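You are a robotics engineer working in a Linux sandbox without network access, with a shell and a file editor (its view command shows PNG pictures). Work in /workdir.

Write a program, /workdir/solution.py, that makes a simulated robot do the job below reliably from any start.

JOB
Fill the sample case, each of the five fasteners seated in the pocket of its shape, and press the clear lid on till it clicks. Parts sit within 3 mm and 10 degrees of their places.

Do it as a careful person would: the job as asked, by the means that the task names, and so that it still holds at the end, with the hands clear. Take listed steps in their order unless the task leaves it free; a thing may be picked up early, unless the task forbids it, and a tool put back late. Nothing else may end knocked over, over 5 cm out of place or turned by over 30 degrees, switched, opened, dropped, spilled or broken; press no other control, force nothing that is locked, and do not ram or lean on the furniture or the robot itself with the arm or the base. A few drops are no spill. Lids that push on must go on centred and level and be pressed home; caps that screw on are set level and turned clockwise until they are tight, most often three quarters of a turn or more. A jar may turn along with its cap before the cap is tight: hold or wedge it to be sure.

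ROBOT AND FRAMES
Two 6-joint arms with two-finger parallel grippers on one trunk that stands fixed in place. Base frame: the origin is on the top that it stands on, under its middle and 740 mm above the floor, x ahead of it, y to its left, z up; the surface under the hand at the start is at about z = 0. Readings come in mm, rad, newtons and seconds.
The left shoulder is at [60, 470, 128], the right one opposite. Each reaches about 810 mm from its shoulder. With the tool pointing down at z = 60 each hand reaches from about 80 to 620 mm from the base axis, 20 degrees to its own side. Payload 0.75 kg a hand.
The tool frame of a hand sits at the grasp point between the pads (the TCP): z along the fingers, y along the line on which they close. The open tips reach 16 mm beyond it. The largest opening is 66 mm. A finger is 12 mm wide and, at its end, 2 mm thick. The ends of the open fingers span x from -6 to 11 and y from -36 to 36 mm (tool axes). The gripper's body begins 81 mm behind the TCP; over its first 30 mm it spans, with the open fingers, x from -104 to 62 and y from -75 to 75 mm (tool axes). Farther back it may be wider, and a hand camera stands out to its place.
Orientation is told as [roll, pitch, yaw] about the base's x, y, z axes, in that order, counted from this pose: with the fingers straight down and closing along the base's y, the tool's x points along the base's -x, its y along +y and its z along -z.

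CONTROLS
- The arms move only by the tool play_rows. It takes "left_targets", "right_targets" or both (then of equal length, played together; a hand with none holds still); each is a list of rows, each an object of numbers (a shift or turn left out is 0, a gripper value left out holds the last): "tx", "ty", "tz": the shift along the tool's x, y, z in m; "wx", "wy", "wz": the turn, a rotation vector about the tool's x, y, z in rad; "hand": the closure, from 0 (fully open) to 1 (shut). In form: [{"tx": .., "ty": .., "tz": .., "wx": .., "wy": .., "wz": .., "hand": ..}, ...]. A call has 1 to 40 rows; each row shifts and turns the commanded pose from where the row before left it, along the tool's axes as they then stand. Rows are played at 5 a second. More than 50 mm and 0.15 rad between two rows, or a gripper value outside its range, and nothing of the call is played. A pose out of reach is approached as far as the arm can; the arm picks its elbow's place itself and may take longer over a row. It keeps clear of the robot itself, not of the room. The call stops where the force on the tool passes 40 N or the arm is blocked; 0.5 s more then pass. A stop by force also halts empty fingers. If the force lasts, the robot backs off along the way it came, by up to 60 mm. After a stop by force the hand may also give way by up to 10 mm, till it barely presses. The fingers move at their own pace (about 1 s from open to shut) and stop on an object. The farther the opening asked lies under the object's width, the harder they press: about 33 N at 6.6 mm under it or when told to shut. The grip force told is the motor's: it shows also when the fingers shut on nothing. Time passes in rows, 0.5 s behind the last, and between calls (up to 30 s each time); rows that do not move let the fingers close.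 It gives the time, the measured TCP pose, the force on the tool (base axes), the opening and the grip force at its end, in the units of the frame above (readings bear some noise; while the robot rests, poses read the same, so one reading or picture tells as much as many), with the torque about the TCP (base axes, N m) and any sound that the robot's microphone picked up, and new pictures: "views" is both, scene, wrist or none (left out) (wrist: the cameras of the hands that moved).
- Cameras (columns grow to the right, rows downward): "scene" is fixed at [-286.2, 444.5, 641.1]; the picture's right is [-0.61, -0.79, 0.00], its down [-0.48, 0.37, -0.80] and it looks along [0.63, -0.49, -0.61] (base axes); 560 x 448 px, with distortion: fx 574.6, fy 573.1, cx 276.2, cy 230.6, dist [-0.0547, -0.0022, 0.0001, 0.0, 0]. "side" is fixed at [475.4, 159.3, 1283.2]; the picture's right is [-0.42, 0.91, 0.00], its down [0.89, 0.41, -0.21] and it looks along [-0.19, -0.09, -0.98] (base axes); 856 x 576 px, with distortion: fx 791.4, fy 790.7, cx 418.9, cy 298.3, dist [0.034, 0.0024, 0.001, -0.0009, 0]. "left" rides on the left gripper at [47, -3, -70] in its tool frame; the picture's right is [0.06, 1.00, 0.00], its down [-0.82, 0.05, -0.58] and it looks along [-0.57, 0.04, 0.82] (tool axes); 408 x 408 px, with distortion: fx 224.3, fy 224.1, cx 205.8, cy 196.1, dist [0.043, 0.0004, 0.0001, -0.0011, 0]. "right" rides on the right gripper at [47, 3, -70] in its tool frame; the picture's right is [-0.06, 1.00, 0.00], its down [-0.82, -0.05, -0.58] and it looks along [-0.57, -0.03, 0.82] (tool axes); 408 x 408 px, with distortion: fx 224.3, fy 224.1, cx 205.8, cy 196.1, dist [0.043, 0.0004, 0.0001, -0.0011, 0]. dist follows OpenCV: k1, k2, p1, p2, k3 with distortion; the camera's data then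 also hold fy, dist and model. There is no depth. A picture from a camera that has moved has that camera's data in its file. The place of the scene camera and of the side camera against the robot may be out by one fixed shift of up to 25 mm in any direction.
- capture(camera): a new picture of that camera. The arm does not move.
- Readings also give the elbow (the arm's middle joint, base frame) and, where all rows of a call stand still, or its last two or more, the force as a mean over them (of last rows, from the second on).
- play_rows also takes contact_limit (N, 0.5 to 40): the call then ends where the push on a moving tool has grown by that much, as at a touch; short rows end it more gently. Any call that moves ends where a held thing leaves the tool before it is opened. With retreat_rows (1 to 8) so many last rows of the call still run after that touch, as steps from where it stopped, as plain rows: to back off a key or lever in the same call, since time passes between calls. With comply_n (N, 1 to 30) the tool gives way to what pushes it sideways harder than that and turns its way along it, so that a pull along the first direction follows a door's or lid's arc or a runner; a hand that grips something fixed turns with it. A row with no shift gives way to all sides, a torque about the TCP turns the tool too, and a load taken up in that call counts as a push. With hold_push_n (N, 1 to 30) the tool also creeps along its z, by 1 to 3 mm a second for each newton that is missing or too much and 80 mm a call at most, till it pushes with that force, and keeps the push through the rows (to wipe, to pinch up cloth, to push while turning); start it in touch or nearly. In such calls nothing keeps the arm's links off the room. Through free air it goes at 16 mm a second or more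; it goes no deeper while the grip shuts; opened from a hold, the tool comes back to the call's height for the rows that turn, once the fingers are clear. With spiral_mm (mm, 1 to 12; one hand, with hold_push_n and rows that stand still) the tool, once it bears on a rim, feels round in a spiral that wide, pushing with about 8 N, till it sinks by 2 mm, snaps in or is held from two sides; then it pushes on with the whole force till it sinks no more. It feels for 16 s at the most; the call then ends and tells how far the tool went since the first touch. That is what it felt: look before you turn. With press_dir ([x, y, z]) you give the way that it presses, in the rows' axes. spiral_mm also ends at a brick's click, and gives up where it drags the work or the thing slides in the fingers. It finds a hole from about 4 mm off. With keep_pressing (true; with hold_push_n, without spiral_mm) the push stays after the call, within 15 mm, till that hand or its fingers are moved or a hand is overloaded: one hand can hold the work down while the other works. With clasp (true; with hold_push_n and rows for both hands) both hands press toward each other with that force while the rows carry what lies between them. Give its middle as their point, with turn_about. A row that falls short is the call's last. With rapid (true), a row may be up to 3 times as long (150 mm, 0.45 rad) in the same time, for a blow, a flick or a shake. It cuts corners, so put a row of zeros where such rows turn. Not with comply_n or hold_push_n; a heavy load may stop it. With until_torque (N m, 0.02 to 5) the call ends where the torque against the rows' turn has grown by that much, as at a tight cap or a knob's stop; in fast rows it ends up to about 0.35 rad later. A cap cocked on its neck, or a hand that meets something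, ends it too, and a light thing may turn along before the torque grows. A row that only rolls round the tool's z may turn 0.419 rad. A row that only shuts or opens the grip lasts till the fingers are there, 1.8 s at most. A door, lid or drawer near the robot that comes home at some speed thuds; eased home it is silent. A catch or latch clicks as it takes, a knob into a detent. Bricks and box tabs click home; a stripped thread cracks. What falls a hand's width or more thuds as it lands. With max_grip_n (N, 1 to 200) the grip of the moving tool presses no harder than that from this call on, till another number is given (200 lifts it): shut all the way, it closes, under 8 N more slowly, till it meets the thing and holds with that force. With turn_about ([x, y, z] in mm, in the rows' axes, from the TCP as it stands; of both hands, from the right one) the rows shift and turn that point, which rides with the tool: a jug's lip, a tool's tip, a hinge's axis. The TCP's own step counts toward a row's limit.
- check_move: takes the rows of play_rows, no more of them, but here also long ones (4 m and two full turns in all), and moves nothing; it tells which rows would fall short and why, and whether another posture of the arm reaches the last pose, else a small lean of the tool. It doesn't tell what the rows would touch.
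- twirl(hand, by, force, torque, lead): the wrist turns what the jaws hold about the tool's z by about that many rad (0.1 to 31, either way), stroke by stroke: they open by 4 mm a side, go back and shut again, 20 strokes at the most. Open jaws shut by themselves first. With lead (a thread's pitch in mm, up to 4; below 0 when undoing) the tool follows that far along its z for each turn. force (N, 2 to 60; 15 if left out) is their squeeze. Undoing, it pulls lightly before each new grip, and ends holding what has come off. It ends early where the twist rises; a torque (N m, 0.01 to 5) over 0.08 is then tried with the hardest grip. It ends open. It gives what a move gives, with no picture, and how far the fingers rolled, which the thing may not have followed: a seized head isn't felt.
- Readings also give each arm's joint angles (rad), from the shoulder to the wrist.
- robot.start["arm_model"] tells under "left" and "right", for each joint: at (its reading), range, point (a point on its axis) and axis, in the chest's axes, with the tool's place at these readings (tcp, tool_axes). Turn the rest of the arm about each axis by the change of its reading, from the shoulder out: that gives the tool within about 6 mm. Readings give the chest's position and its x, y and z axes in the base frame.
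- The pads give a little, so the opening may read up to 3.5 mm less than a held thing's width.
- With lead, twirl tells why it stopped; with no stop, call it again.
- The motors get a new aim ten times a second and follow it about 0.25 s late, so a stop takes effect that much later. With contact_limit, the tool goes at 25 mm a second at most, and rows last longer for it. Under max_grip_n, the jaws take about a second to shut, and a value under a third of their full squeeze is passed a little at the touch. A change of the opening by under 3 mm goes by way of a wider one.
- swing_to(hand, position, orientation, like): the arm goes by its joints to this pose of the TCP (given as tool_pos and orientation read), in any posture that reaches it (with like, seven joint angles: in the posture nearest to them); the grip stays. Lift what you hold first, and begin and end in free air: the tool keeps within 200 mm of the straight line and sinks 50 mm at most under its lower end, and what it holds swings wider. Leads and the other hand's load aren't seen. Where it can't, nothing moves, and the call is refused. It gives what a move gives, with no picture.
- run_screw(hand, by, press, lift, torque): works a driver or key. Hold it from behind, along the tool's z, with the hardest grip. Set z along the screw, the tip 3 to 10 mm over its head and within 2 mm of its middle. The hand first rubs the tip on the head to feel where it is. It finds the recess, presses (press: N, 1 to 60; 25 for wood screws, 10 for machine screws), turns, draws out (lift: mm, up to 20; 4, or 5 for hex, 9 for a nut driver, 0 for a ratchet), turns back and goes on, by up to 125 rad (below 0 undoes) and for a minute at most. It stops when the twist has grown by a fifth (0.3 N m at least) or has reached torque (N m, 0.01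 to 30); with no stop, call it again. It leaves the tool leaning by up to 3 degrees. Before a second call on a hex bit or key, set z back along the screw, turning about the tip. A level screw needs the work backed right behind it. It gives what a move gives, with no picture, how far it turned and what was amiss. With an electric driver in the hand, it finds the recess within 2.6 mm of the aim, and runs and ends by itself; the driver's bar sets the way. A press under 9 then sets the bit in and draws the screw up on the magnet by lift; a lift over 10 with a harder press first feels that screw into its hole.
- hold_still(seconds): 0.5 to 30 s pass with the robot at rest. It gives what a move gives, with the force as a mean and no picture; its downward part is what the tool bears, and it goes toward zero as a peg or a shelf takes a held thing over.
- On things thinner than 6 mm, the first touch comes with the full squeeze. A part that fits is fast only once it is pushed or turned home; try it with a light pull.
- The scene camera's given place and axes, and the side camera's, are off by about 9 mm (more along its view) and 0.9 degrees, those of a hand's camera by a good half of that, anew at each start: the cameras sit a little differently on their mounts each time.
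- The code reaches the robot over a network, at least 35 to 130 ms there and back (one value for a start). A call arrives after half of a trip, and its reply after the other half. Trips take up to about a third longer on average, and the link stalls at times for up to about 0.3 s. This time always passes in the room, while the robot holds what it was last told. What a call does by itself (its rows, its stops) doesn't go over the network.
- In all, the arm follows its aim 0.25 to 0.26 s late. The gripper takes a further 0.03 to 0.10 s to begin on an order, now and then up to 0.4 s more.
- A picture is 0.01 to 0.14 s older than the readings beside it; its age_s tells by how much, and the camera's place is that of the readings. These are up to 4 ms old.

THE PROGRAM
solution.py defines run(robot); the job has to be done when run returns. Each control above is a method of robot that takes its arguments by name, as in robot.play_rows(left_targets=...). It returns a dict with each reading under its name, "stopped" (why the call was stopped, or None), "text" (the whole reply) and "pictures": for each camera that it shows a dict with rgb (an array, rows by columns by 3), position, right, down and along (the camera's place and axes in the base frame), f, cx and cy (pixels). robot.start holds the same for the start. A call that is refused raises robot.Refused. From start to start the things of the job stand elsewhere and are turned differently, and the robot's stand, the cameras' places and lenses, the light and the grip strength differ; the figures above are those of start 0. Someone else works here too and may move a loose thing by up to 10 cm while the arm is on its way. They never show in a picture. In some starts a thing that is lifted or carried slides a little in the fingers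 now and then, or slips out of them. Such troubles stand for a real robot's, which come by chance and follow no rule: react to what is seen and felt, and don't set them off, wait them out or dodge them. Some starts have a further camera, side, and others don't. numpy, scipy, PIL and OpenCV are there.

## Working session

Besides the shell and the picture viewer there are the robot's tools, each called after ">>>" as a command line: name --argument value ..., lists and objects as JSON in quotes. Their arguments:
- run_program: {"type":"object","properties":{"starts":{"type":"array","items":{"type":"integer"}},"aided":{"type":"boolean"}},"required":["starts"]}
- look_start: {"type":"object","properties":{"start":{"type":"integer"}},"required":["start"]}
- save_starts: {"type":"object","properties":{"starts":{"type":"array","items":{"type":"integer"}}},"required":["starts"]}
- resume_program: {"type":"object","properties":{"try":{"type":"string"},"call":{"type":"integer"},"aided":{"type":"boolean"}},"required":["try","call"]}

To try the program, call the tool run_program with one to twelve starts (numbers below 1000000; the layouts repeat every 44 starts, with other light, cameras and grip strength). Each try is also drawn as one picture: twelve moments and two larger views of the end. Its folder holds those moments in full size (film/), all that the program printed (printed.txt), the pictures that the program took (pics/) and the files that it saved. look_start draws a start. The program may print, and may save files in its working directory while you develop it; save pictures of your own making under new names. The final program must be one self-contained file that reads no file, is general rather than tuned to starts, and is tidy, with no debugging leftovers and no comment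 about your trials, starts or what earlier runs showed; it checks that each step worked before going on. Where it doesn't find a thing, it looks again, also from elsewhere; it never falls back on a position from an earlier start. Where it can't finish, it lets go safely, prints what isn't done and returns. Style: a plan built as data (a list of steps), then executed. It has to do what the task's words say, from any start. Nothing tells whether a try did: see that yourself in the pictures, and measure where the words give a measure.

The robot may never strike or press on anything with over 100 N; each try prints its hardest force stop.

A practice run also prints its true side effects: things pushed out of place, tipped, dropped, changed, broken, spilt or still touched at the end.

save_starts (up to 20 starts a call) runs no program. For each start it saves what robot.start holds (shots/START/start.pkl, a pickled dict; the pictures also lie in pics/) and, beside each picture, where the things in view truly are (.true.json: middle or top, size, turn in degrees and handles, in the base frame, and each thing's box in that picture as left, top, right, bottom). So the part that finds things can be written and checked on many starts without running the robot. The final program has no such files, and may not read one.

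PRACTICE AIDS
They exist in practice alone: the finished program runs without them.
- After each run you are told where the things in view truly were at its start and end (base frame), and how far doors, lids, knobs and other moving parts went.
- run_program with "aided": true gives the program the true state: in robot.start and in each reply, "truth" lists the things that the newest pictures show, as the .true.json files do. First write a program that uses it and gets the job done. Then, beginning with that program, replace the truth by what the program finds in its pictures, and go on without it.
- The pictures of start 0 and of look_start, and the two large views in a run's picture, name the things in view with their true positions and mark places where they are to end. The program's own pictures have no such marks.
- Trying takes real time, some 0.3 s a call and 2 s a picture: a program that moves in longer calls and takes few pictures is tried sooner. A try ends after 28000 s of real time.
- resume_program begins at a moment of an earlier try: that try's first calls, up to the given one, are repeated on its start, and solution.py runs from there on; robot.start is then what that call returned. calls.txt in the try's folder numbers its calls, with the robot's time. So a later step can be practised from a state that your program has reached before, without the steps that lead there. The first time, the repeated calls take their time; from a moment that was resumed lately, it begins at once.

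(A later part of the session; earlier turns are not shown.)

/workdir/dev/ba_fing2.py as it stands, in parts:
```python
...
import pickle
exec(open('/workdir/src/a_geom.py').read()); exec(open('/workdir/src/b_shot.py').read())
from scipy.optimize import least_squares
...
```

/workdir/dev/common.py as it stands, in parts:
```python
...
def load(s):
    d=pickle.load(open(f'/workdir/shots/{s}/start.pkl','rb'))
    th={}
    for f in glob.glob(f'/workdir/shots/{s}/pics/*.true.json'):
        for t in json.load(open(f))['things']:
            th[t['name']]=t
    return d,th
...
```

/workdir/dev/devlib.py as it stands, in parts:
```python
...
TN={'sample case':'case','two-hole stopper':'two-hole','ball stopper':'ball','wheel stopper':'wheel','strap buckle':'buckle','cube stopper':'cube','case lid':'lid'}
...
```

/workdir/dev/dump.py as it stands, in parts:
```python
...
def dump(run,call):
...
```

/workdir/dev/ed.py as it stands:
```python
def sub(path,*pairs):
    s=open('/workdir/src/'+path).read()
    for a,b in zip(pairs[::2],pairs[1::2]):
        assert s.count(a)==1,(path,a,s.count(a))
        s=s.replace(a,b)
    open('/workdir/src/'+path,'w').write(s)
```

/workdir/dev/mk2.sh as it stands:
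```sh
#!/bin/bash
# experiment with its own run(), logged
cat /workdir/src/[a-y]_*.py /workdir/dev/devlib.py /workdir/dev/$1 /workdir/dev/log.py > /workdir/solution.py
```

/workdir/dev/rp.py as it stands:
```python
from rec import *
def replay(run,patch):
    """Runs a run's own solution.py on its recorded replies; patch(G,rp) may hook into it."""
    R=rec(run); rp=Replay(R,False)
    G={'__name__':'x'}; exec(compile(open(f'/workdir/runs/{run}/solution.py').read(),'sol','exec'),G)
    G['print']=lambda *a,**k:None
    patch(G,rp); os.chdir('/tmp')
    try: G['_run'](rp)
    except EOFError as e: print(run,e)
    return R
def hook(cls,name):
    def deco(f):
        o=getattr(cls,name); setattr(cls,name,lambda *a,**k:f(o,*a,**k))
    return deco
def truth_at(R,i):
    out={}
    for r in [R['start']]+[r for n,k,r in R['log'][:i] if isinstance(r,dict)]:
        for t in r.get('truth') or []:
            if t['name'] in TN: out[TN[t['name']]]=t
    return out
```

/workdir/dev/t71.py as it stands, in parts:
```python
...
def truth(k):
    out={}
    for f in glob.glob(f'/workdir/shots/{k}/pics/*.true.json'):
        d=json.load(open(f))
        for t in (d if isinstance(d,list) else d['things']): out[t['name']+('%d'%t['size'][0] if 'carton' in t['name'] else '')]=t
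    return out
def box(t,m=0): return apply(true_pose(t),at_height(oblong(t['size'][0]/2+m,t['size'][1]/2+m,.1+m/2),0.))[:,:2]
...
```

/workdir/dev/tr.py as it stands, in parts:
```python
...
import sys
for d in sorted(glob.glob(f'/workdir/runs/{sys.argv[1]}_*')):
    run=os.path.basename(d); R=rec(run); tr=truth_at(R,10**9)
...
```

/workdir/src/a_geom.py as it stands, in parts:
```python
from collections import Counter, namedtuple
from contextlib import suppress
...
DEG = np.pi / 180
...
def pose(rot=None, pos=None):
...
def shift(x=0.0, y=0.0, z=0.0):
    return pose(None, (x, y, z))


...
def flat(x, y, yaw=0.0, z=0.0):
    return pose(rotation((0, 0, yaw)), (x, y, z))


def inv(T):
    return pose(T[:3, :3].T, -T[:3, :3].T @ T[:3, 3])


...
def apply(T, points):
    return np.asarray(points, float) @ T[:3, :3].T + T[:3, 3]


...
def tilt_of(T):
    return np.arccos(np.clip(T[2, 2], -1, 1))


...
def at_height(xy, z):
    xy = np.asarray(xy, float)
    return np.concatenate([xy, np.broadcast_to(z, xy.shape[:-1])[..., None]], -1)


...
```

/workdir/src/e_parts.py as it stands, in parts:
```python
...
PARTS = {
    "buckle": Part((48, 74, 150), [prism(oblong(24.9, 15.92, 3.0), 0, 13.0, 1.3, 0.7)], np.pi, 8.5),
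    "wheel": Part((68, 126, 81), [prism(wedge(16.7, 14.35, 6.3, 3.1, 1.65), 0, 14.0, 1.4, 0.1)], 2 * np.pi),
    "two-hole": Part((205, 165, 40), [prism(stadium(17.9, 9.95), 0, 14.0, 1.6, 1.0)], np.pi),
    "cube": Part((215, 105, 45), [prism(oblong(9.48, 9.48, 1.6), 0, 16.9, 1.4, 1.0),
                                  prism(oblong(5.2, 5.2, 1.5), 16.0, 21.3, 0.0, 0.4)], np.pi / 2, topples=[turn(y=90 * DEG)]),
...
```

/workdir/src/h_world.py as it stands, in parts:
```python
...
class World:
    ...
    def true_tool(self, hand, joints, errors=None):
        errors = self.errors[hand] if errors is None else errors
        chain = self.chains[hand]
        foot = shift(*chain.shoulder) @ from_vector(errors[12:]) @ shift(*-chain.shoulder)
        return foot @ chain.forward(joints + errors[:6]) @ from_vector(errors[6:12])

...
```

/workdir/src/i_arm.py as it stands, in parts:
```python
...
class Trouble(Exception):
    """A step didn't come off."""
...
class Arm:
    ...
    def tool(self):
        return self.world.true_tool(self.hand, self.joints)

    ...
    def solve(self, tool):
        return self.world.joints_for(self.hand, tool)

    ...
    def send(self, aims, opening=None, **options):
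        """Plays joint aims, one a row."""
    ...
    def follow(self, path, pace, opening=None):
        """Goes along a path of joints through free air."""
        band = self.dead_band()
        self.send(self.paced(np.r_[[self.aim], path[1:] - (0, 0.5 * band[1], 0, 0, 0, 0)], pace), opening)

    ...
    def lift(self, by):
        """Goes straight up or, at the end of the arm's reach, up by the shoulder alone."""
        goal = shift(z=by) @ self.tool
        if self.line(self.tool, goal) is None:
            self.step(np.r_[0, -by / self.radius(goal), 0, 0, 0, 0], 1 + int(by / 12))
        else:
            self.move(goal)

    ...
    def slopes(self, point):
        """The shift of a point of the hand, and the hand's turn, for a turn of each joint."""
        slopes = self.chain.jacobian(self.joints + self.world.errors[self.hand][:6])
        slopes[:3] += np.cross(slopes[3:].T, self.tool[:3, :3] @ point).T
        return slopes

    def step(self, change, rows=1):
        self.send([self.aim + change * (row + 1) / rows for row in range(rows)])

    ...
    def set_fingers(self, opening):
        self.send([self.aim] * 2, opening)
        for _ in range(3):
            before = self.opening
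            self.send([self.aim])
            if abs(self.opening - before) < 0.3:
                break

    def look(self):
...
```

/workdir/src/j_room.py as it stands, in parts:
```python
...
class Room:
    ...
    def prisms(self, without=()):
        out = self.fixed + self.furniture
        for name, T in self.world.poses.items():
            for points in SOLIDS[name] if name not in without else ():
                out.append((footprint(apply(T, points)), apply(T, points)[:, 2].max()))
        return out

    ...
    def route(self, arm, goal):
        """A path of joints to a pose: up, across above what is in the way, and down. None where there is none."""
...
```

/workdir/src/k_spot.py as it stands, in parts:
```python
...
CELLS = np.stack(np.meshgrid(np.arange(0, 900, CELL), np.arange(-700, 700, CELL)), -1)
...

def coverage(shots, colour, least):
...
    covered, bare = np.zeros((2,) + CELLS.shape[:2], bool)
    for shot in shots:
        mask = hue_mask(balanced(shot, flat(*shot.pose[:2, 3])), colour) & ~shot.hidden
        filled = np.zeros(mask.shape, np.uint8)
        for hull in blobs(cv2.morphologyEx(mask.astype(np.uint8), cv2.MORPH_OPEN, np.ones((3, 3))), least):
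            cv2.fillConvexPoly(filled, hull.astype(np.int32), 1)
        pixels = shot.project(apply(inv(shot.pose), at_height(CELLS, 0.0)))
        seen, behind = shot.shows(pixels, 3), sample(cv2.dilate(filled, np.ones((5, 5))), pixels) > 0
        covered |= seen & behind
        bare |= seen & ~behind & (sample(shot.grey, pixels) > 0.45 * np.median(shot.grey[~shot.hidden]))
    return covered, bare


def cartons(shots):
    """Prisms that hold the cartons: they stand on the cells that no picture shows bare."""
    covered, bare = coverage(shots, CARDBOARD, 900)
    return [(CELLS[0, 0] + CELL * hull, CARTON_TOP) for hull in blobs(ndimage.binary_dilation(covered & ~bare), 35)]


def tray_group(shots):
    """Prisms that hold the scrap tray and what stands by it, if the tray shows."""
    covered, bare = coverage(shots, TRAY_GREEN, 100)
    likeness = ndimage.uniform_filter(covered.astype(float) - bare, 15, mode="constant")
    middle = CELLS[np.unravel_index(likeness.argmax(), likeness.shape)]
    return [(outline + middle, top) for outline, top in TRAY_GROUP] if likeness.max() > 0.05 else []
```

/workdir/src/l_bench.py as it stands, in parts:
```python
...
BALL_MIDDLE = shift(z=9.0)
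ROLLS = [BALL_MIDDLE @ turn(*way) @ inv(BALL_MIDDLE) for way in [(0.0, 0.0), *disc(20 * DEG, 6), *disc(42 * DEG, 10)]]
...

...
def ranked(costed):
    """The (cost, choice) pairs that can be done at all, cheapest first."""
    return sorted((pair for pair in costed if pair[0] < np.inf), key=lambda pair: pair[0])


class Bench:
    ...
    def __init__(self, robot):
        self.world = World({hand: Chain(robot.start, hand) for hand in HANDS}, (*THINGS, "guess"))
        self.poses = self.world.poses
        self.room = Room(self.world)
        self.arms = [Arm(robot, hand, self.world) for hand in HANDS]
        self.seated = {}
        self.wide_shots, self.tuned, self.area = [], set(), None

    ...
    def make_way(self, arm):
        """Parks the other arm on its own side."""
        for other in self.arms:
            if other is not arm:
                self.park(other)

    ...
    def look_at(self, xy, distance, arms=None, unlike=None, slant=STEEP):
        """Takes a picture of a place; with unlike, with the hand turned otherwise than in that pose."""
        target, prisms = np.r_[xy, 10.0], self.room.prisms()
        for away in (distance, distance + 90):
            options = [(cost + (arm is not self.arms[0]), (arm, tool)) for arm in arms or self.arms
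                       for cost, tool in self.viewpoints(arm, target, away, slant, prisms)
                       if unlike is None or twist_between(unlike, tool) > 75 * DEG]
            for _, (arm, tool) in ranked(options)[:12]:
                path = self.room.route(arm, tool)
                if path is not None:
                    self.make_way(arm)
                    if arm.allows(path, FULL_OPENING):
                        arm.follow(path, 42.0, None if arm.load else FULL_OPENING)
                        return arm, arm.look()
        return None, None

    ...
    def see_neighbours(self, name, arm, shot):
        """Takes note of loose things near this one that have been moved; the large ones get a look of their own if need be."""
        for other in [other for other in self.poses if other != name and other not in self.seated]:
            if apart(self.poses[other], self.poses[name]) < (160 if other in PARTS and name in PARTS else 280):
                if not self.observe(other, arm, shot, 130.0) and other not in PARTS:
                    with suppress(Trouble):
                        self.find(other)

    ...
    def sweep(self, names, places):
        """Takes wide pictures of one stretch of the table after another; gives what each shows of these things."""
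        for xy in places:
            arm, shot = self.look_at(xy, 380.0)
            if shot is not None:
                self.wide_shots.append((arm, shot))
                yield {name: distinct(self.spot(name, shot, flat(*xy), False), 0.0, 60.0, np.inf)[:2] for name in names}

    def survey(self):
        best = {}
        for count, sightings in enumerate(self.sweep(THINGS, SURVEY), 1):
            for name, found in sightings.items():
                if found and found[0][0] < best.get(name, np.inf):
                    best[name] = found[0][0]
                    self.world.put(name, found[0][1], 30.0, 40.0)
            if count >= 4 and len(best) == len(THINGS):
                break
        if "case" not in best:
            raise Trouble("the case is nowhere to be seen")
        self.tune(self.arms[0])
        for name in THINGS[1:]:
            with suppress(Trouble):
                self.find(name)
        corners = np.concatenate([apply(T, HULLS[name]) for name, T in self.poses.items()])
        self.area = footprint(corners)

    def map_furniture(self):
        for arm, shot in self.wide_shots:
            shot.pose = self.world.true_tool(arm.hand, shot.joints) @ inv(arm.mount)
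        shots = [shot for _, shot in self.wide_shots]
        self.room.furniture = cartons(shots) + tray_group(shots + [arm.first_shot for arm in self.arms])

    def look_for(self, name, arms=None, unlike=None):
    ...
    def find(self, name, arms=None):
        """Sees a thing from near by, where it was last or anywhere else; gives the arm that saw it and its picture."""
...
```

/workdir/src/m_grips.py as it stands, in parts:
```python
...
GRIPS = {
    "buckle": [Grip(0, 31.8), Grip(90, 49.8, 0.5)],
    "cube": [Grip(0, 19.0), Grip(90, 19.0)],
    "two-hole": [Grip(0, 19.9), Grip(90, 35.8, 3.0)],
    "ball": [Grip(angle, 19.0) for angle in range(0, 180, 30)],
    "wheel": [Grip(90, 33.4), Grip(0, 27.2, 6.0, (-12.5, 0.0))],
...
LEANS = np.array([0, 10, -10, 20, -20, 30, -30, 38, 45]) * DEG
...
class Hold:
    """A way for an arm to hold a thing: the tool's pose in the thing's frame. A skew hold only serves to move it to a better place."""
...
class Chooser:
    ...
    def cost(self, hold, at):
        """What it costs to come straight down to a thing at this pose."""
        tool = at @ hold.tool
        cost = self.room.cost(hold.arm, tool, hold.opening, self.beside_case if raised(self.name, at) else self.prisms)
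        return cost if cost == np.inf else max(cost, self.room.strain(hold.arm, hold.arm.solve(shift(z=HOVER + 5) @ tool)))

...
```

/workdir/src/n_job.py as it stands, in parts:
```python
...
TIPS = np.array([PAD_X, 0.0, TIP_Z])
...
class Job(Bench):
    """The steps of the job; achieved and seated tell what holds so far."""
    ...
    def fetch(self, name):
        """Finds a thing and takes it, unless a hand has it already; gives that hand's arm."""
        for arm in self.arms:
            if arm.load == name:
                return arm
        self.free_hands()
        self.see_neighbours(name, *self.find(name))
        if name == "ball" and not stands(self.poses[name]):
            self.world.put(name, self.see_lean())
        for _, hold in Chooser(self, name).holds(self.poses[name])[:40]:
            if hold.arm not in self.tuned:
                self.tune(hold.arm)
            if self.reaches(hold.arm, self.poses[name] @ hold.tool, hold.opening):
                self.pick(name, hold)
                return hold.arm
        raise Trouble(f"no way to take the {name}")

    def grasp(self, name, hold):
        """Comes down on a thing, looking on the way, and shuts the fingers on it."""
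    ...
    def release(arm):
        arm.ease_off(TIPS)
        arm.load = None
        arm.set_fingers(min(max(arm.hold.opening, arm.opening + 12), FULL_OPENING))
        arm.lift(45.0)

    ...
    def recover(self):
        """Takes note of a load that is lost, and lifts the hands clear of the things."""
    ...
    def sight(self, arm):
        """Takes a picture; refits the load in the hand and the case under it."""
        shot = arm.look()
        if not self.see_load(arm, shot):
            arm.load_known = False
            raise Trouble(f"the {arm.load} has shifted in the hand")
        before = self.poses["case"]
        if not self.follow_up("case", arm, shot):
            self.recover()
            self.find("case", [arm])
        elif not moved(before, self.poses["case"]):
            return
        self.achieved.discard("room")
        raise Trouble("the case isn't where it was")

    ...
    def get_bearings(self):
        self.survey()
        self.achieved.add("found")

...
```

View /workdir/view/a.png

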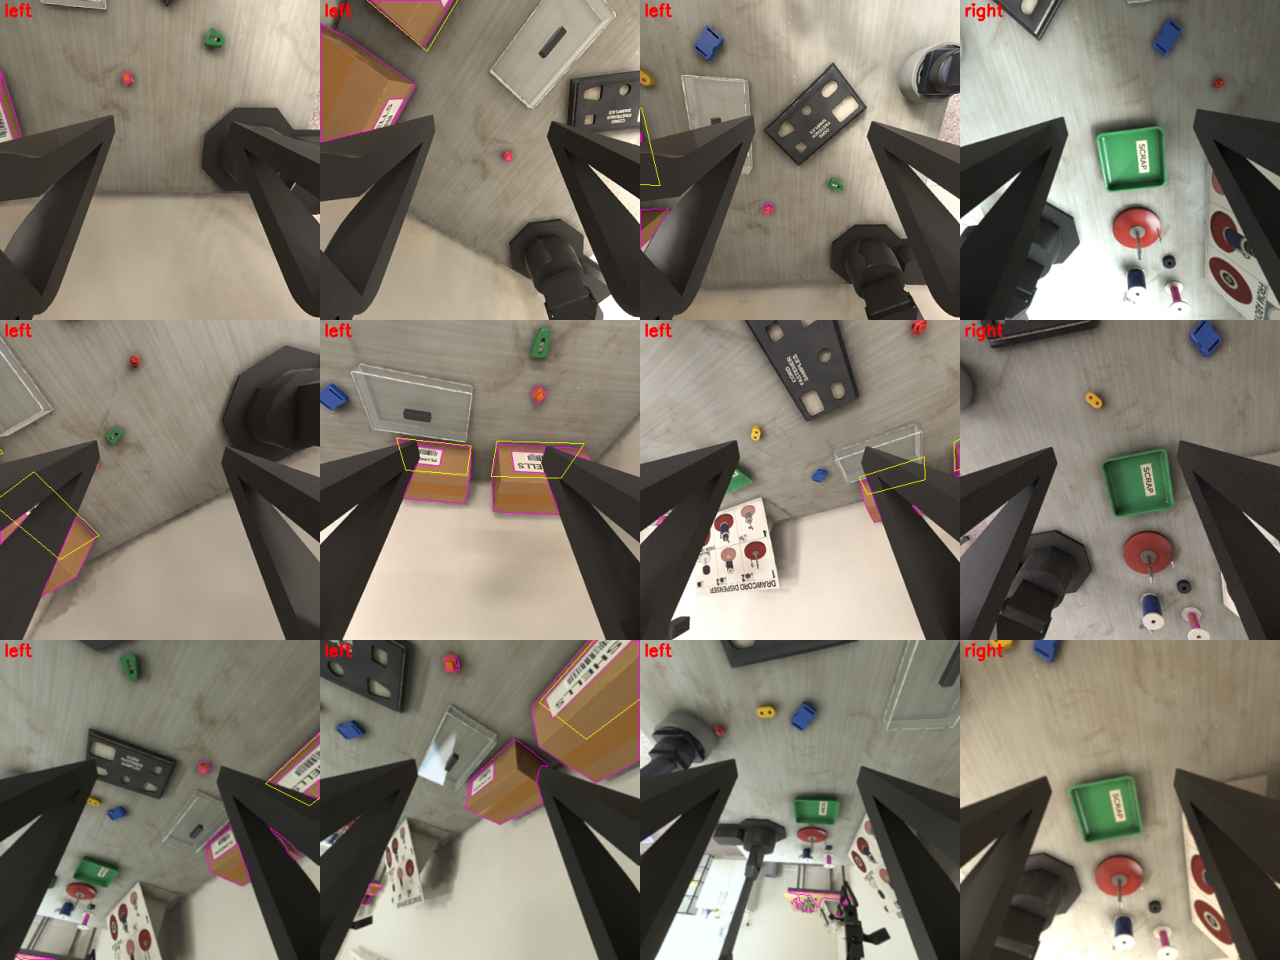

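```bash
cd /workdir/dev; cat > ed1.py <<'E'
from ed import sub
sub('a_geom.py','Counter, namedtuple','Counter, deque, namedtuple')
sub('k_spot.py','''def coverage(shots, colour, least):
    """The table's cells that some picture shows behind a patch of a colour, and those that some picture shows bare."""''',
'''def coverage(shots, colour, size, level):
    """The cells at a level that some picture shows behind a patch of a colour and size, and those that some picture shows bare."""''',
'''        filled = np.zeros(mask.shape, np.uint8)
''','''        filled, least = np.zeros(mask.shape, np.uint8), (size * shot.focal[0] / shot.pose[2, 3]) ** 2
''','at_height(CELLS, 0.0)','at_height(CELLS, level)','CARDBOARD, 900)','CARDBOARD, 48.0, 0.0)','TRAY_GREEN, 100)','TRAY_GREEN, 16.0, 22.0)')
sub('l_bench.py','SURVEY = [(260, 330), (480, 240), (260, 30), (340, -120), (130, 230), (430, 420), (140, -120), (180, 460), (300, -330)]',
'SURVEY = [(260, 330), (490, 330), (510, 70), (240, 50), (340, -120), (130, 230), (140, -120), (180, 460), (300, -330)]',
'count >= 4','count >= 5',
'self.wide_shots, self.tuned, self.area = [], set(), None','self.wide_shots, self.last_shots = [], deque(maxlen=5)\n        self.tuned, self.area = set(), None',
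'''                        return arm, arm.look()
''','''                        shot = arm.look()
                        if arm.load is None:
                            self.last_shots.append((arm, shot))
                        return arm, shot
''',
'''        for arm, shot in self.wide_shots:
            shot.pose = self.world.true_tool(arm.hand, shot.joints) @ inv(arm.mount)
        shots = [shot for _, shot in self.wide_shots]
        self.room.furniture = cartons(shots) + tray_group(shots + [arm.first_shot for arm in self.arms])
''','''        views = [*self.wide_shots, *self.last_shots]
        for arm, shot in views:
            shot.pose = self.world.true_tool(arm.hand, shot.joints) @ inv(arm.mount)
        self.room.furniture = (cartons([shot for arm, shot in views if arm in self.tuned])
                               + tray_group([shot for _, shot in views] + [arm.first_shot for arm in self.arms]))
''',
'''            if shot is not None:
                self.wide_shots.append((arm, shot))
                yield''','''            if shot is not None:
                if self.area is None:
                    self.wide_shots.append((arm, shot))
                yield''')
sub('n_job.py','''        self.see_neighbours(name, *self.find(name))
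''','''        self.see_neighbours(name, *self.find(name))
        self.map_furniture()
''')
E
python3 ed1.py; cat > e24.py <<'E'


def run(robot):
    J=Job(robot); J.get_bearings(); out=[list(J.room.furniture)]
    for n in PARTS:
        J.see_neighbours(n,*J.find(n)); J.map_furniture(); out.append(list(J.room.furniture))
    pickle.dump((out,robot.truth,[t for r in robot.log if isinstance(r[2],dict) for t in r[2].get('truth') or [] if 'carton' in t['name'] or 'leaf' in t['name']]),open('map.pkl','wb'))
E
bash mk2.sh e24.py
```

```text
(no output)
```

>>> run_program --starts '[41,25,20,21,31]' --aided true

```text
start 41: the program ran to its end; ended at 153 s after 84 calls; force stops 0; side effects: none; picture: runs/039_start41/film.png
truly, at the start (base frame, mm): sample case middle [222.0, 85.0, 11.0], turned 43.0 degrees; two-hole stopper middle [555.0, 9.0, 7.0], turned -42.0 degrees; ball stopper middle [521.0, -142.0, 11.0], turned -3.0 degrees; wheel stopper middle [163.0, 245.0, 7.0], turned 161.0 degrees; strap buckle middle [423.0, -52.0, 7.0], turned 49.0 degrees; cube stopper middle [333.0, 314.0, 11.0], turned -68.0 degrees; case lid middle [417.0, 104.0, 25.0], turned 88.0 degrees; scrap tray middle [335.0, -280.0, 13.0], turned -90.0 degrees; stock carton middle [655.0, 150.0, 50.0], turned -93.0 degrees; dispenser foot middle [325.0, -480.0, 49.0], turned -90.0 degrees
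truly, at the end (base frame, mm): sample case middle [222.0, 85.0, 11.0], turned 43.0 degrees; two-hole stopper middle [555.0, 9.0, 7.0], turned -42.0 degrees; ball stopper middle [521.0, -142.0, 11.0], turned -3.0 degrees; wheel stopper middle [163.0, 245.0, 7.0], turned 161.0 degrees; strap buckle middle [423.0, -52.0, 7.0], turned 49.0 degrees; cube stopper middle [333.0, 314.0, 11.0], turned -68.0 degrees; case lid middle [417.0, 104.0, 25.0], turned 88.0 degrees; dispenser foot middle [325.0, -480.0, 49.0], turned -90.0 degrees; scrap tray middle [335.0, -280.0, 13.0], turned -90.0 degrees; leaflet middle [604.0, -480.0, 133.0], turned -90.0 degrees; stock carton middle [655.0, 150.0, 50.0], turned -93.0 degrees; spool middle [305.0, -650.0, 29.0], turned -90.0 degrees; empty spool middle [415.0, -720.0, 29.0], turned -90.0 degrees; stock carton middle [645.0, 420.0, 60.0], turned -88.0 degrees

start 25: the program ran to its end; ended at 118 s after 77 calls; force stops 0; side effects: none; picture: runs/039_start25/film.png
truly, at the start (base frame, mm): sample case middle [57.0, 156.0, 11.0], turned -174.0 degrees; two-hole stopper middle [113.0, 22.0, 7.0], turned 54.0 degrees; ball stopper middle [265.0, 158.0, 11.0], turned 162.0 degrees; wheel stopper middle [197.0, 322.0, 7.0], turned 86.0 degrees; strap buckle middle [327.0, -36.0, 7.0], turned -150.0 degrees; cube stopper middle [262.0, 315.0, 11.0], turned 38.0 degrees; case lid middle [388.0, 176.0, 25.0], turned 76.0 degrees; leaflet middle [504.0, -430.0, 133.0], turned -90.0 degrees; stock carton middle [545.0, 470.0, 60.0], turned -88.0 degrees; dispenser foot middle [225.0, -430.0, 49.0], turned -90.0 degrees; empty spool middle [315.0, -670.0, 29.0], turned -90.0 degrees; spool middle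 [205.0, -600.0, 29.0], turned -90.0 degrees; stock carton middle [555.0, 200.0, 50.0], turned -93.0 degrees; scrap tray middle [235.0, -230.0, 13.0], turned -90.0 degrees
truly, at the end (base frame, mm): sample case middle [57.0, 156.0, 11.0], turned -174.0 degrees; two-hole stopper middle [113.0, 22.0, 7.0], turned 54.0 degrees; ball stopper middle [265.0, 158.0, 11.0], turned 162.0 degrees; wheel stopper middle [197.0, 322.0, 7.0], turned 86.0 degrees; strap buckle middle [327.0, -36.0, 7.0], turned -150.0 degrees; cube stopper middle [262.0, 315.0, 11.0], turned 38.0 degrees; case lid middle [388.0, 176.0, 25.0], turned 76.0 degrees; leaflet middle [504.0, -430.0, 133.0], turned -90.0 degrees; stock carton middle [555.0, 200.0, 50.0], turned -93.0 degrees; dispenser foot middle [225.0, -430.0, 49.0], turned -90.0 degrees; spool middle [205.0, -600.0, 29.0], turned -90.0 degrees; stock carton middle [545.0, 470.0, 60.0], turned -88.0 degrees; scrap tray middle [235.0, -230.0, 13.0], turned -90.0 degrees; empty spool middle [315.0, -670.0, 29.0], turned -90.0 degrees

start 20: the program ran to its end; ended at 166 s after 105 calls; force stops 0; side effects: none; picture: runs/039_start20/film.png
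truly, at the start (base frame, mm): sample case middle [164.0, 203.0, 11.0], turned -176.0 degrees; two-hole stopper middle [336.0, -31.0, 7.0], turned 35.0 degrees; ball stopper middle [41.0, 101.0, 11.0], turned -40.0 degrees; wheel stopper middle [194.0, 51.0, 7.0], turned -25.0 degrees; strap buckle middle [468.0, 28.0, 7.0], turned 8.0 degrees; cube stopper middle [244.0, 381.0, 11.0], turned 79.0 degrees; case lid middle [361.0, 228.0, 25.0], turned -84.0 degrees; leaflet middle [554.0, -380.0, 133.0], turned -90.0 degrees; empty spool middle [365.0, -620.0, 29.0], turned -90.0 degrees; spool middle [255.0, -550.0, 29.0], turned -90.0 degrees; dispenser foot middle [275.0, -380.0, 49.0], turned -90.0 degrees; stock carton middle [605.0, 250.0, 50.0], turned -93.0 degrees; scrap tray middle [285.0, -180.0, 13.0], turned -90.0 degrees; stock carton middle [595.0, 520.0, 60.0], turned -88.0 degrees
truly, at the end (base frame, mm): sample case middle [164.0, 203.0, 11.0], turned -176.0 degrees; two-hole stopper middle [336.0, -31.0, 7.0], turned 35.0 degrees; ball stopper middle [41.0, 101.0, 11.0], turned -40.0 degrees; wheel stopper middle [194.0, 51.0, 7.0], turned -25.0 degrees; strap buckle middle [468.0, 28.0, 7.0], turned 8.0 degrees; cube stopper middle [244.0, 381.0, 11.0], turned 79.0 degrees; case lid middle [361.0, 228.0, 25.0], turned -84.0 degrees; leaflet middle [554.0, -380.0, 133.0], turned -90.0 degrees; dispenser foot middle [275.0, -380.0, 49.0], turned -90.0 degrees; spool middle [255.0, -550.0, 29.0], turned -90.0 degrees; empty spool middle [365.0, -620.0, 29.0], turned -90.0 degrees; scrap tray middle [285.0, -180.0, 13.0], turned -90.0 degrees

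start 21: the program ran to its end; ended at 101 s after 71 calls; force stops 0; side effects: none; picture: runs/039_start21/film.png
truly, at the start (base frame, mm): sample case middle [362.0, 127.0, 11.0], turned -151.0 degrees; two-hole stopper middle [521.0, 109.0, 7.0], turned -120.0 degrees; ball stopper middle [283.0, -37.0, 11.0], turned 128.0 degrees; wheel stopper middle [154.0, 228.0, 7.0], turned 134.0 degrees; strap buckle middle [183.0, 47.0, 7.0], turned 102.0 degrees; cube stopper middle [473.0, 313.0, 11.0], turned 104.0 degrees; case lid middle [335.0, 363.0, 25.0], turned 35.0 degrees; dispenser foot middle [325.0, -480.0, 49.0], turned -90.0 degrees; leaflet middle [604.0, -480.0, 133.0], turned -90.0 degrees; spool middle [305.0, -650.0, 29.0], turned -90.0 degrees; scrap tray middle [335.0, -280.0, 13.0], turned -90.0 degrees; empty spool middle [415.0, -720.0, 29.0], turned -90.0 degrees; stock carton middle [645.0, 420.0, 60.0], turned -88.0 degrees; stock carton middle [655.0, 150.0, 50.0], turned -93.0 degrees
truly, at the end (base frame, mm): sample case middle [362.0, 127.0, 11.0], turned -151.0 degrees; two-hole stopper middle [521.0, 109.0, 7.0], turned -120.0 degrees; ball stopper middle [283.0, -37.0, 11.0], turned 128.0 degrees; wheel stopper middle [154.0, 228.0, 7.0], turned 134.0 degrees; strap buckle middle [183.0, 47.0, 7.0], turned 102.0 degrees; cube stopper middle [473.0, 313.0, 11.0], turned 104.0 degrees; case lid middle [335.0, 363.0, 25.0], turned 35.0 degrees; dispenser foot middle [325.0, -480.0, 49.0], turned -90.0 degrees; scrap tray middle [335.0, -280.0, 13.0], turned -90.0 degrees; leaflet middle [604.0, -480.0, 133.0], turned -90.0 degrees; spool middle [305.0, -650.0, 29.0], turned -90.0 degrees; empty spool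 middle [415.0, -720.0, 29.0], turned -90.0 degrees; stock carton middle [655.0, 150.0, 50.0], turned -93.0 degrees

start 31: the program ran to its end; ended at 106 s after 74 calls; force stops 0; side effects: none; picture: runs/039_start31/film.png
truly, at the start (base frame, mm): sample case middle [267.0, 379.0, 11.0], turned 45.0 degrees; two-hole stopper middle [183.0, -1.0, 7.0], turned 88.0 degrees; ball stopper middle [107.0, 333.0, 11.0], turned 0.0 degrees; wheel stopper middle [179.0, 58.0, 7.0], turned -114.0 degrees; strap buckle middle [257.0, -63.0, 7.0], turned 80.0 degrees; cube stopper middle [484.0, 212.0, 11.0], turned 80.0 degrees; case lid middle [394.0, 120.0, 25.0], turned 92.0 degrees; leaflet middle [554.0, -430.0, 133.0], turned -90.0 degrees; dispenser foot middle [275.0, -430.0, 49.0], turned -90.0 degrees; spool middle [255.0, -600.0, 29.0], turned -90.0 degrees; empty spool middle [365.0, -670.0, 29.0], turned -90.0 degrees; scrap tray middle [285.0, -230.0, 13.0], turned -90.0 degrees; stock carton middle [595.0, 470.0, 60.0], turned -88.0 degrees; stock carton middle [605.0, 200.0, 50.0], turned -93.0 degrees
truly, at the end (base frame, mm): sample case middle [267.0, 379.0, 11.0], turned 45.0 degrees; two-hole stopper middle [183.0, -1.0, 7.0], turned 88.0 degrees; ball stopper middle [107.0, 333.0, 11.0], turned 0.0 degrees; wheel stopper middle [179.0, 58.0, 7.0], turned -114.0 degrees; strap buckle middle [257.0, -63.0, 7.0], turned 80.0 degrees; cube stopper middle [484.0, 212.0, 11.0], turned 80.0 degrees; case lid middle [394.0, 120.0, 25.0], turned 92.0 degrees; leaflet middle [554.0, -430.0, 133.0], turned -90.0 degrees; dispenser foot middle [275.0, -430.0, 49.0], turned -90.0 degrees; spool middle [255.0, -600.0,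 29.0], turned -90.0 degrees; scrap tray middle [285.0, -230.0, 13.0], turned -90.0 degrees; empty spool middle [365.0, -670.0, 29.0], turned -90.0 degrees; stock carton middle [595.0, 470.0, 60.0], turned -88.0 degrees; stock carton middle [605.0, 200.0, 50.0], turned -93.0 degrees
```

```bash
cd /workdir/dev; cat > t93.py <<'E'
from rp import *
from t71 import box
import sys
ims=[]
for d in sorted(glob.glob(f'/workdir/runs/{sys.argv[1]}_*')):
    out,tr,extra=pickle.load(open(d+'/map.pkl','rb')); im=np.full((480,330,3),255,np.uint8)
    px=lambda o:np.rint(np.c_[o[:,0]-150,600-o[:,1]]*.5).astype(np.int32)
    for i,f in enumerate(out):
        for o,h in f: cv2.polylines(im,[px(o)],True,(0,0,255) if i==0 else (255,160,0),1)
    for t in [*tr.values(),*extra]: cv2.polylines(im,[px(box(t))],True,(0,0,0),1)
    cv2.putText(im,d[-11:],(5,15),0,.5,(255,0,0)); ims.append(im)
cv2.imwrite('/workdir/view/a.png',np.hstack(ims))
E
python3 t93.py 039; grep -c find ../runs/039_*/exp.txt; grep find ../runs/039_start20/exp.txt | cut -c1-150 | head -12
```

```text
../runs/039_start20/exp.txt:16
../runs/039_start21/exp.txt:16
../runs/039_start25/exp.txt:18
../runs/039_start31/exp.txt:17
../runs/039_start41/exp.txt:18
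40   find lid (342,221,0,90°) (370,236,0,95°) calls 3 lid 0.97/250 lid 0.97/250 lid 0.97/250
43   find buckle (437,38,0,7°) (477,33,-0,7°) calls 3 buck 1.00/118 buck 1.00/118
46   find wheel (197,43,0,-23°) (203,53,0,-27°) calls 3 whee 1.00/92 whee 1.00/92
49   find two-hole (336,-36,0,30°) (345,-27,0,33°) calls 3 two- 1.00/83 two- 1.00/83
52   find cube (223,355,0,75°) (250,385,-0,78°) calls 3 cube 0.66/41 cube 0.66/41 cube 0.69/43 cube 0.75/48 cube 1.00/61
75   find ball None (46,100,0,-2°) calls 23 ball 0.77/41 ball 0.78/43 ball 0.78/43 ball 0.78/43 ball 1.00/51
78   find buckle (475,32,-0,6°) (473,30,-0,6°) calls 3 buck 1.00/111 buck 1.00/111
81   find lid (367,231,0,95°) (367,231,0,95°) calls 3 lid 0.07/21 lid 0.07/24 lid 0.08/29 lid 0.08/25 lid 0.95/270
84   find wheel (200,53,0,-25°) (199,52,0,-25°) calls 3 whee 1.00/96 whee 1.00/96
87   find case (169,205,-0,-176°) (167,205,-0,-176°) calls 3 case 0.98/285 case 0.56/161 case 0.98/285
90   find lid (365,230,0,96°) (365,230,0,96°) calls 3 lid 0.09/28 lid 0.06/16 lid 0.30/58 lid 0.21/50 lid 0.93/238
93   find two-hole (340,-30,-0,35°) (340,-30,-0,35°) calls 3 two- 1.00/85 two- 1.00/85
```

View /workdir/view/a.png

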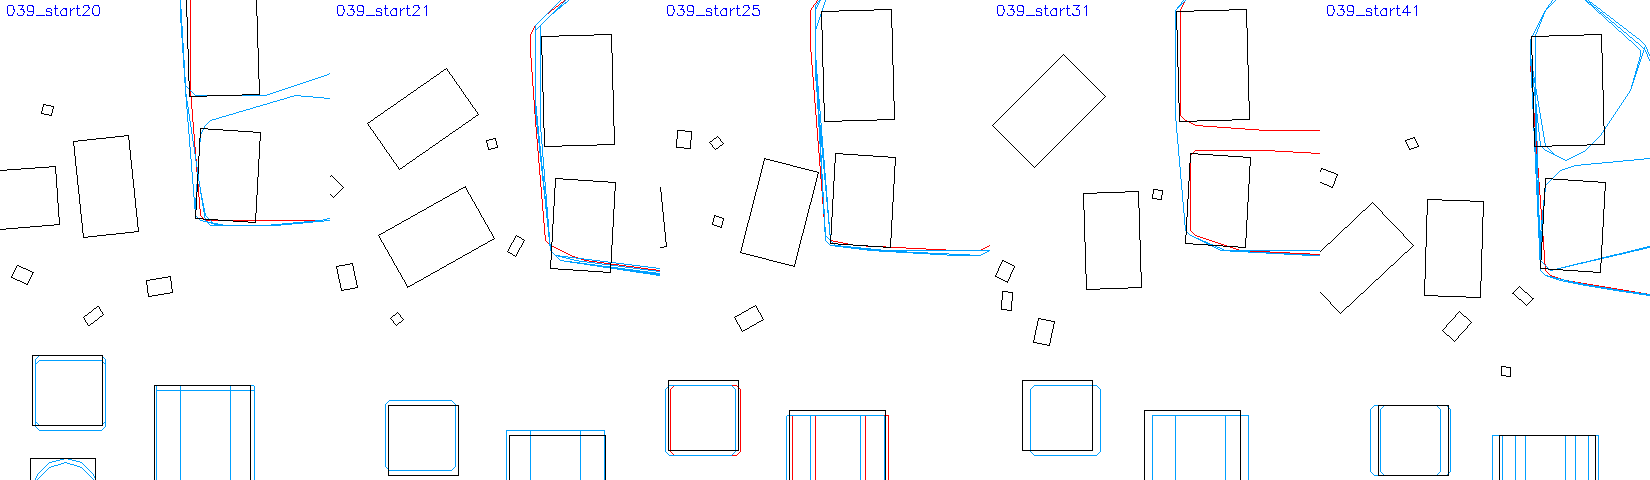

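```bash
cd /workdir/dev; cat > e25.py <<'E'


_travel=Job.travel; _done=set(); _rng=np.random.default_rng(3)
def travel(self,arm,goal,*a):
    n=arm.load
    if n is None or n in _done: return _travel(self,arm,goal,*a)
    _done.add(n); path=self.room.route(arm,goal); k=int(len(path)*_rng.uniform(.45,.9))
    arm.follow(path[:k+1],42.); arm.follow(path[k:k+3],20.,min(arm.opening+8,66)); arm.set_fingers(0.)
    arm.look(); print('DROPPED',n,[(t['centre'],t['tilt']) for k,t in arm.robot.truth.items() if TN.get(k)==n])
    raise Trouble('dropped')
Job.travel=travel
E
bash mk2.sh e25.py
```

```text
(no output)
```

>>> run_program --starts '[2,6,10]' --aided true

```text
start 2: the program ran to its end; ended at 670 s after 588 calls; force stops 0; side effects: none; picture: runs/040_start2/film.png
truly, at the start (base frame, mm): sample case middle [365.0, 426.0, 11.0], turned -35.0 degrees; two-hole stopper middle [328.0, 185.0, 7.0], turned -67.0 degrees; ball stopper middle [342.0, 68.0, 11.0], turned 161.0 degrees; wheel stopper middle [193.0, 257.0, 7.0], turned -77.0 degrees; strap buckle middle [407.0, 172.0, 7.0], turned 71.0 degrees; cube stopper middle [227.0, 196.0, 11.0], turned -36.0 degrees; case lid middle [195.0, 32.0, 25.0], turned -107.0 degrees; scrap tray middle [335.0, -280.0, 13.0], turned -90.0 degrees; stock carton middle [655.0, 150.0, 50.0], turned -93.0 degrees
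truly, at the end (base frame, mm): sample case middle [363.0, 427.0, 11.0], turned -35.0 degrees; two-hole stopper middle [297.0, 442.0, 22.0], turned 144.0 degrees; ball stopper middle [401.0, 131.0, 9.0], turned 154.0 degrees; wheel stopper middle [399.0, 370.0, 22.0], turned -35.0 degrees; strap buckle middle [327.0, 484.0, 22.0], turned 144.0 degrees; cube stopper middle [429.0, 413.0, 26.0], turned -125.0 degrees; case lid middle [195.0, 32.0, 25.0], turned -107.0 degrees; dispenser foot middle [325.0, -480.0, 49.0], turned -90.0 degrees; scrap tray middle [335.0, -280.0, 13.0], turned -90.0 degrees; leaflet middle [604.0, -480.0, 133.0], turned -90.0 degrees; spool middle [305.0, -650.0, 29.0], turned -90.0 degrees; stock carton middle [645.0, 420.0, 60.0], turned -88.0 degrees; empty spool middle [415.0, -720.0, 29.0], turned -90.0 degrees; stock carton middle [655.0, 150.0, 50.0], turned -93.0 degrees
DROPPED buckle [([417.0, 283.0, 7.0], 0)]
seat the buckle: dropped
DROPPED wheel [([282.0, 280.0, 7.0], 0)]
seat the wheel: dropped
DROPPED two-hole [([321.0, 407.0, 28.0], 0)]
seat the two-hole: dropped
DROPPED cube [([369.0, 309.0, 11.0], 0)]
seat the cube: dropped
DROPPED ball [([435.0, 122.0, 9.0], 113)]
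seat the ball: dropped
seat the ball: no way to take the ball
seat the ball: no way to take the ball
seat the ball: no way to take the ball
seat the ball: no way to take the ball
seat the ball: no way to take the ball
seat the ball: no way to take the ball
seat the ball: no way to take the ball
Not done: seat the ball; check the filling; press the lid on

start 6: the program ran to its end; ended at 648 s after 510 calls; force stops 0; side effects: none; picture: runs/040_start6/film.png
truly, at the start (base frame, mm): sample case middle [229.0, 63.0, 11.0], turned 14.0 degrees; two-hole stopper middle [527.0, 58.0, 7.0], turned 126.0 degrees; ball stopper middle [540.0, -1.0, 11.0], turned -81.0 degrees; wheel stopper middle [308.0, 208.0, 7.0], turned 133.0 degrees; strap buckle middle [200.0, -90.0, 7.0], turned 165.0 degrees; cube stopper middle [214.0, 204.0, 11.0], turned -108.0 degrees; case lid middle [426.0, 334.0, 25.0], turned 8.0 degrees; spool middle [305.0, -650.0, 29.0], turned -90.0 degrees; empty spool middle [415.0, -720.0, 29.0], turned -90.0 degrees; dispenser foot middle [325.0, -480.0, 49.0], turned -90.0 degrees; leaflet middle [604.0, -480.0, 133.0], turned -90.0 degrees; scrap tray middle [335.0, -280.0, 13.0], turned -90.0 degrees
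truly, at the end (base frame, mm): sample case middle [228.0, 61.0, 11.0], turned 14.0 degrees; two-hole stopper middle [175.0, 20.0, 22.0], turned 14.0 degrees; ball stopper middle [322.0, -50.0, 9.0], turned -52.0 degrees; wheel stopper middle [295.0, 52.0, 22.0], turned 14.0 degrees; strap buckle middle [162.0, 71.0, 22.0], turned -166.0 degrees; cube stopper middle [282.0, 102.0, 26.0], turned 104.0 degrees; case lid middle [426.0, 334.0, 25.0], turned 8.0 degrees; spool middle [305.0, -650.0, 29.0], turned -90.0 degrees; empty spool middle [415.0, -720.0, 29.0], turned -90.0 degrees; dispenser foot middle [325.0, -480.0, 49.0], turned -90.0 degrees; leaflet middle [604.0, -480.0, 133.0], turned -90.0 degrees; stock carton middle [645.0, 420.0, 60.0], turned -88.0 degrees; scrap tray middle [335.0, -280.0, 13.0], turned -90.0 degrees; stock carton middle [655.0, 150.0, 50.0], turned -93.0 degrees
DROPPED buckle [([198.0, -36.0, 7.0], 0)]
seat the buckle: dropped
DROPPED wheel [([285.0, 332.0, 7.0], 0)]
seat the wheel: dropped
DROPPED two-hole [([225.0, 18.0, 28.0], 0)]
seat the two-hole: dropped
DROPPED cube [([254.0, 243.0, 11.0], 0)]
seat the cube: dropped
DROPPED ball [([322.0, -50.0, 9.0], 113)]
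seat the ball: dropped
seat the ball: no way to take the ball
seat the ball: no way to take the ball
seat the ball: no way to take the ball
seat the ball: no way to take the ball
seat the ball: no way to take the ball
seat the ball: no way to take the ball
seat the ball: no way to take the ball
Not done: seat the ball; check the filling; press the lid on

start 10: the program ran to its end; ended at 756 s after 619 calls; force stops 0; side effects: none; picture: runs/040_start10/film.png
truly, at the start (base frame, mm): sample case middle [241.0, 163.0, 11.0], turned -39.0 degrees; two-hole stopper middle [362.0, -18.0, 7.0], turned 94.0 degrees; ball stopper middle [298.0, -64.0, 11.0], turned 118.0 degrees; wheel stopper middle [331.0, 351.0, 7.0], turned -66.0 degrees; strap buckle middle [242.0, -9.0, 7.0], turned 64.0 degrees; cube stopper middle [393.0, 229.0, 11.0], turned -115.0 degrees; case lid middle [485.0, 51.0, 25.0], turned -83.0 degrees; scrap tray middle [335.0, -280.0, 13.0], turned -90.0 degrees; stock carton middle [655.0, 150.0, 50.0], turned -93.0 degrees
truly, at the end (base frame, mm): sample case middle [241.0, 165.0, 11.0], turned -38.0 degrees; two-hole stopper middle [176.0, 184.0, 22.0], turned -38.0 degrees; ball stopper middle [242.0, 43.0, 9.0], turned 61.0 degrees; wheel stopper middle [273.0, 107.0, 22.0], turned -38.0 degrees; strap buckle middle [208.0, 225.0, 22.0], turned 142.0 degrees; cube stopper middle [305.0, 148.0, 26.0], turned -38.0 degrees; case lid middle [485.0, 51.0, 25.0], turned -83.0 degrees; dispenser foot middle [325.0, -480.0, 49.0], turned -90.0 degrees; scrap tray middle [335.0, -280.0, 13.0], turned -90.0 degrees; leaflet middle [604.0, -480.0, 133.0], turned -90.0 degrees; spool middle [305.0, -650.0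, 29.0], turned -90.0 degrees; stock carton middle [645.0, 420.0, 60.0], turned -88.0 degrees; empty spool middle [415.0, -720.0, 29.0], turned -90.0 degrees; stock carton middle [655.0, 150.0, 50.0], turned -93.0 degrees
DROPPED buckle [([247.0, 47.0, 7.0], 0)]
seat the buckle: dropped
DROPPED wheel [([328.0, 241.0, 7.0], 0)]
seat the wheel: dropped
DROPPED two-hole [([218.0, 130.0, 28.0], 0)]
seat the two-hole: dropped
DROPPED cube [([344.0, 181.0, 11.0], 0)]
seat the cube: dropped
DROPPED ball [([256.0, 54.0, 9.0], 113)]
seat the ball: dropped
seat the ball: no way to take the ball
seat the ball: no way to take the ball
seat the ball: no way to take the ball
seat the ball: no way to take the ball
seat the ball: no way to take the ball
seat the ball: no way to take the ball
seat the ball: no way to take the ball
Not done: seat the ball; check the filling; press the lid on
```

```bash
cd /workdir/dev; cp -r ../src ../bak/src_040; grep "find ball" ../runs/040_start*/exp.txt | cut -c1-190 | sed -n '3,4p;12,13p'; cat > e26.py <<'E'


def run(robot):
    J=Job(robot); J.get_bearings()
    def tr(): t=robot.truth['ball stopper']; return t['centre'],t['tilt']
    arm=J.fetch('ball'); arm.lift(50.); arm.set_fingers(30.); arm.set_fingers(0.); J.recover()
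    for N,drop in ((2.,8.),(4.,10.),(8.,16.),(3.,14.)):
      try:
        J.find('ball'); T=J.poses['ball']; print('ball',T[:3,3],tilt_of(T)/DEG,tr())
        if tilt_of(T)<1:
            arm=J.fetch('ball'); arm.lift(50.); arm.set_fingers(30.); arm.set_fingers(0.); J.recover(); J.find('ball'); T=J.poses['ball']
        c=(T@BALL_MIDDLE)[:3,3]; V=flat(c[0],c[1],np.arctan2(T[1,2],T[0,2])); pr=J.room.prisms(['ball'])
        hs=[Hold('ball',a,GRIPS['ball'][0],f,l,0.) for a in J.tuned for f in (0,180) for l in LEANS]
        h=ranked([(h.cost+J.room.cost(h.arm,V@h.tool,h.opening,pr),h) for h in hs])[0][1]
        h.tool=inv(T)@shift(z=1.)@V@h.tool; arm=h.arm; J.make_way(arm)
        arm.send([arm.aim],max_grip_n=N); J.grasp('ball',h); print('gripped',N,arm.opening,arm.tool[:3,3],arm.force,tr())
        arm.step(np.linalg.solve(arm.slopes(TIPS),(0,0,-3,0,0,0)),2)
        for k in range(6):
            arm.step(np.linalg.solve(arm.slopes(TIPS),np.r_[-4*V[:2,0],-drop/6,0,0,0]),2)
            arm.look(); print('  ',k,apply(arm.tool,TIPS)-c,arm.force,arm.opening,tr())
        arm.send([arm.aim],max_grip_n=200); J.release(arm); arm.look(); print('after',tr())
      except Trouble as t: print('trouble',t); J.recover()
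E
bash mk2.sh e26.py
```

```text
../runs/040_start10/exp.txt:488   find ball (251,-33,0,35°) (256,64,12,-80° TILT 115) calls 3 ball 0.41/20 ball 0.87/40 ball 0.83/38 ball 0.47/23 ball 1.00/48
../runs/040_start10/exp.txt:500   find ball (256,63,12,-82° TILT 112) (257,55,0,-82°) calls 3 ball 0.45/27 ball 0.82/50 ball 0.42/25 ball 0.49/29 ball 0.93/52
../runs/040_start2/exp.txt:443   find ball (345,66,-0,-11°) (346,66,-0,-11°) calls 3 ball 0.78/45 ball 0.81/47 ball 0.76/45 ball 0.78/45 ball 1.00/54
../runs/040_start2/exp.txt:473   find ball (398,232,0,60°) (447,112,12,128° TILT 113) calls 6 ball 0.51/21 ball 0.84/37 ball 0.51/23 ball 0.57/23 ball 1.00/48
```

>>> run_program --starts '[10]' --aided true

```text
start 10: the program ran to its end; ended at 196 s after 139 calls; force stops 0; side effects: none; picture: runs/041_start10/film.png
truly, at the start (base frame, mm): sample case middle [241.0, 163.0, 11.0], turned -39.0 degrees; two-hole stopper middle [362.0, -18.0, 7.0], turned 94.0 degrees; ball stopper middle [298.0, -64.0, 11.0], turned 118.0 degrees; wheel stopper middle [331.0, 351.0, 7.0], turned -66.0 degrees; strap buckle middle [242.0, -9.0, 7.0], turned 64.0 degrees; cube stopper middle [393.0, 229.0, 11.0], turned -115.0 degrees; case lid middle [485.0, 51.0, 25.0], turned -83.0 degrees; scrap tray middle [335.0, -280.0, 13.0], turned -90.0 degrees; stock carton middle [655.0, 150.0, 50.0], turned -93.0 degrees
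truly, at the end (base frame, mm): sample case middle [241.0, 163.0, 11.0], turned -39.0 degrees; two-hole stopper middle [351.0, -10.0, 7.0], turned 93.0 degrees; ball stopper middle [389.0, -45.0, 9.0], turned 92.0 degrees; wheel stopper middle [331.0, 351.0, 7.0], turned -66.0 degrees; strap buckle middle [242.0, -9.0, 7.0], turned 64.0 degrees; cube stopper middle [393.0, 229.0, 11.0], turned -115.0 degrees; case lid middle [485.0, 51.0, 25.0], turned -83.0 degrees; dispenser foot middle [325.0, -480.0, 49.0], turned -90.0 degrees; scrap tray middle [335.0, -280.0, 13.0], turned -90.0 degrees; leaflet middle [604.0, -480.0, 133.0], turned -90.0 degrees; spool middle [305.0, -650.0, 29.0], turned -90.0 degrees; stock carton middle [655.0, 150.0, 50.0], turned -93.0 degrees; empty spool middle [415.0, -720.0, 29.0], turned -90.0 degrees
ball [394.80 -53.52 13.38] 112.23336270832355 ([403.0, -54.0, 9.0], 113)
gripped 2.0 18.5 [391.56 -51.39 19.93] [-1.10  1.70  2.00] ([403.0, -52.0, 9.0], 112)
   0 [-0.07  0.73 -3.02] [ 3.10 -7.30  4.50] 18.5 ([403.0, -52.0, 8.0], 112)
   1 [-2.64  1.17 -5.38] [ 4.50 -8.70  4.50] 18.5 ([401.0, -52.0, 9.0], 99)
   2 [-2.71  1.37 -5.43] [ 5.90 -9.80  5.20] 18.5 ([401.0, -52.0, 9.0], 99)
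   3 [-3.67  2.53 -5.37] [ 8.20 -12.50  6.60] 18.5 ([400.0, -51.0, 9.0], 98)
   4 [-5.86  4.02 -5.44] [ 7.90 -12.60  6.70] 18.5 ([398.0, -49.0, 9.0], 98)
   5 [-7.65  5.52 -5.22] [ 7.00 -8.70  5.90] 18.5 ([396.0, -48.0, 9.0], 98)
after ([389.0, -45.0, 9.0], 98)
ball [380.83 -44.31  7.55] 72.54976691892941 ([389.0, -45.0, 9.0], 98)
trouble the pose is out of reach
trouble no free way for the arm
trouble no free way for the arm
```

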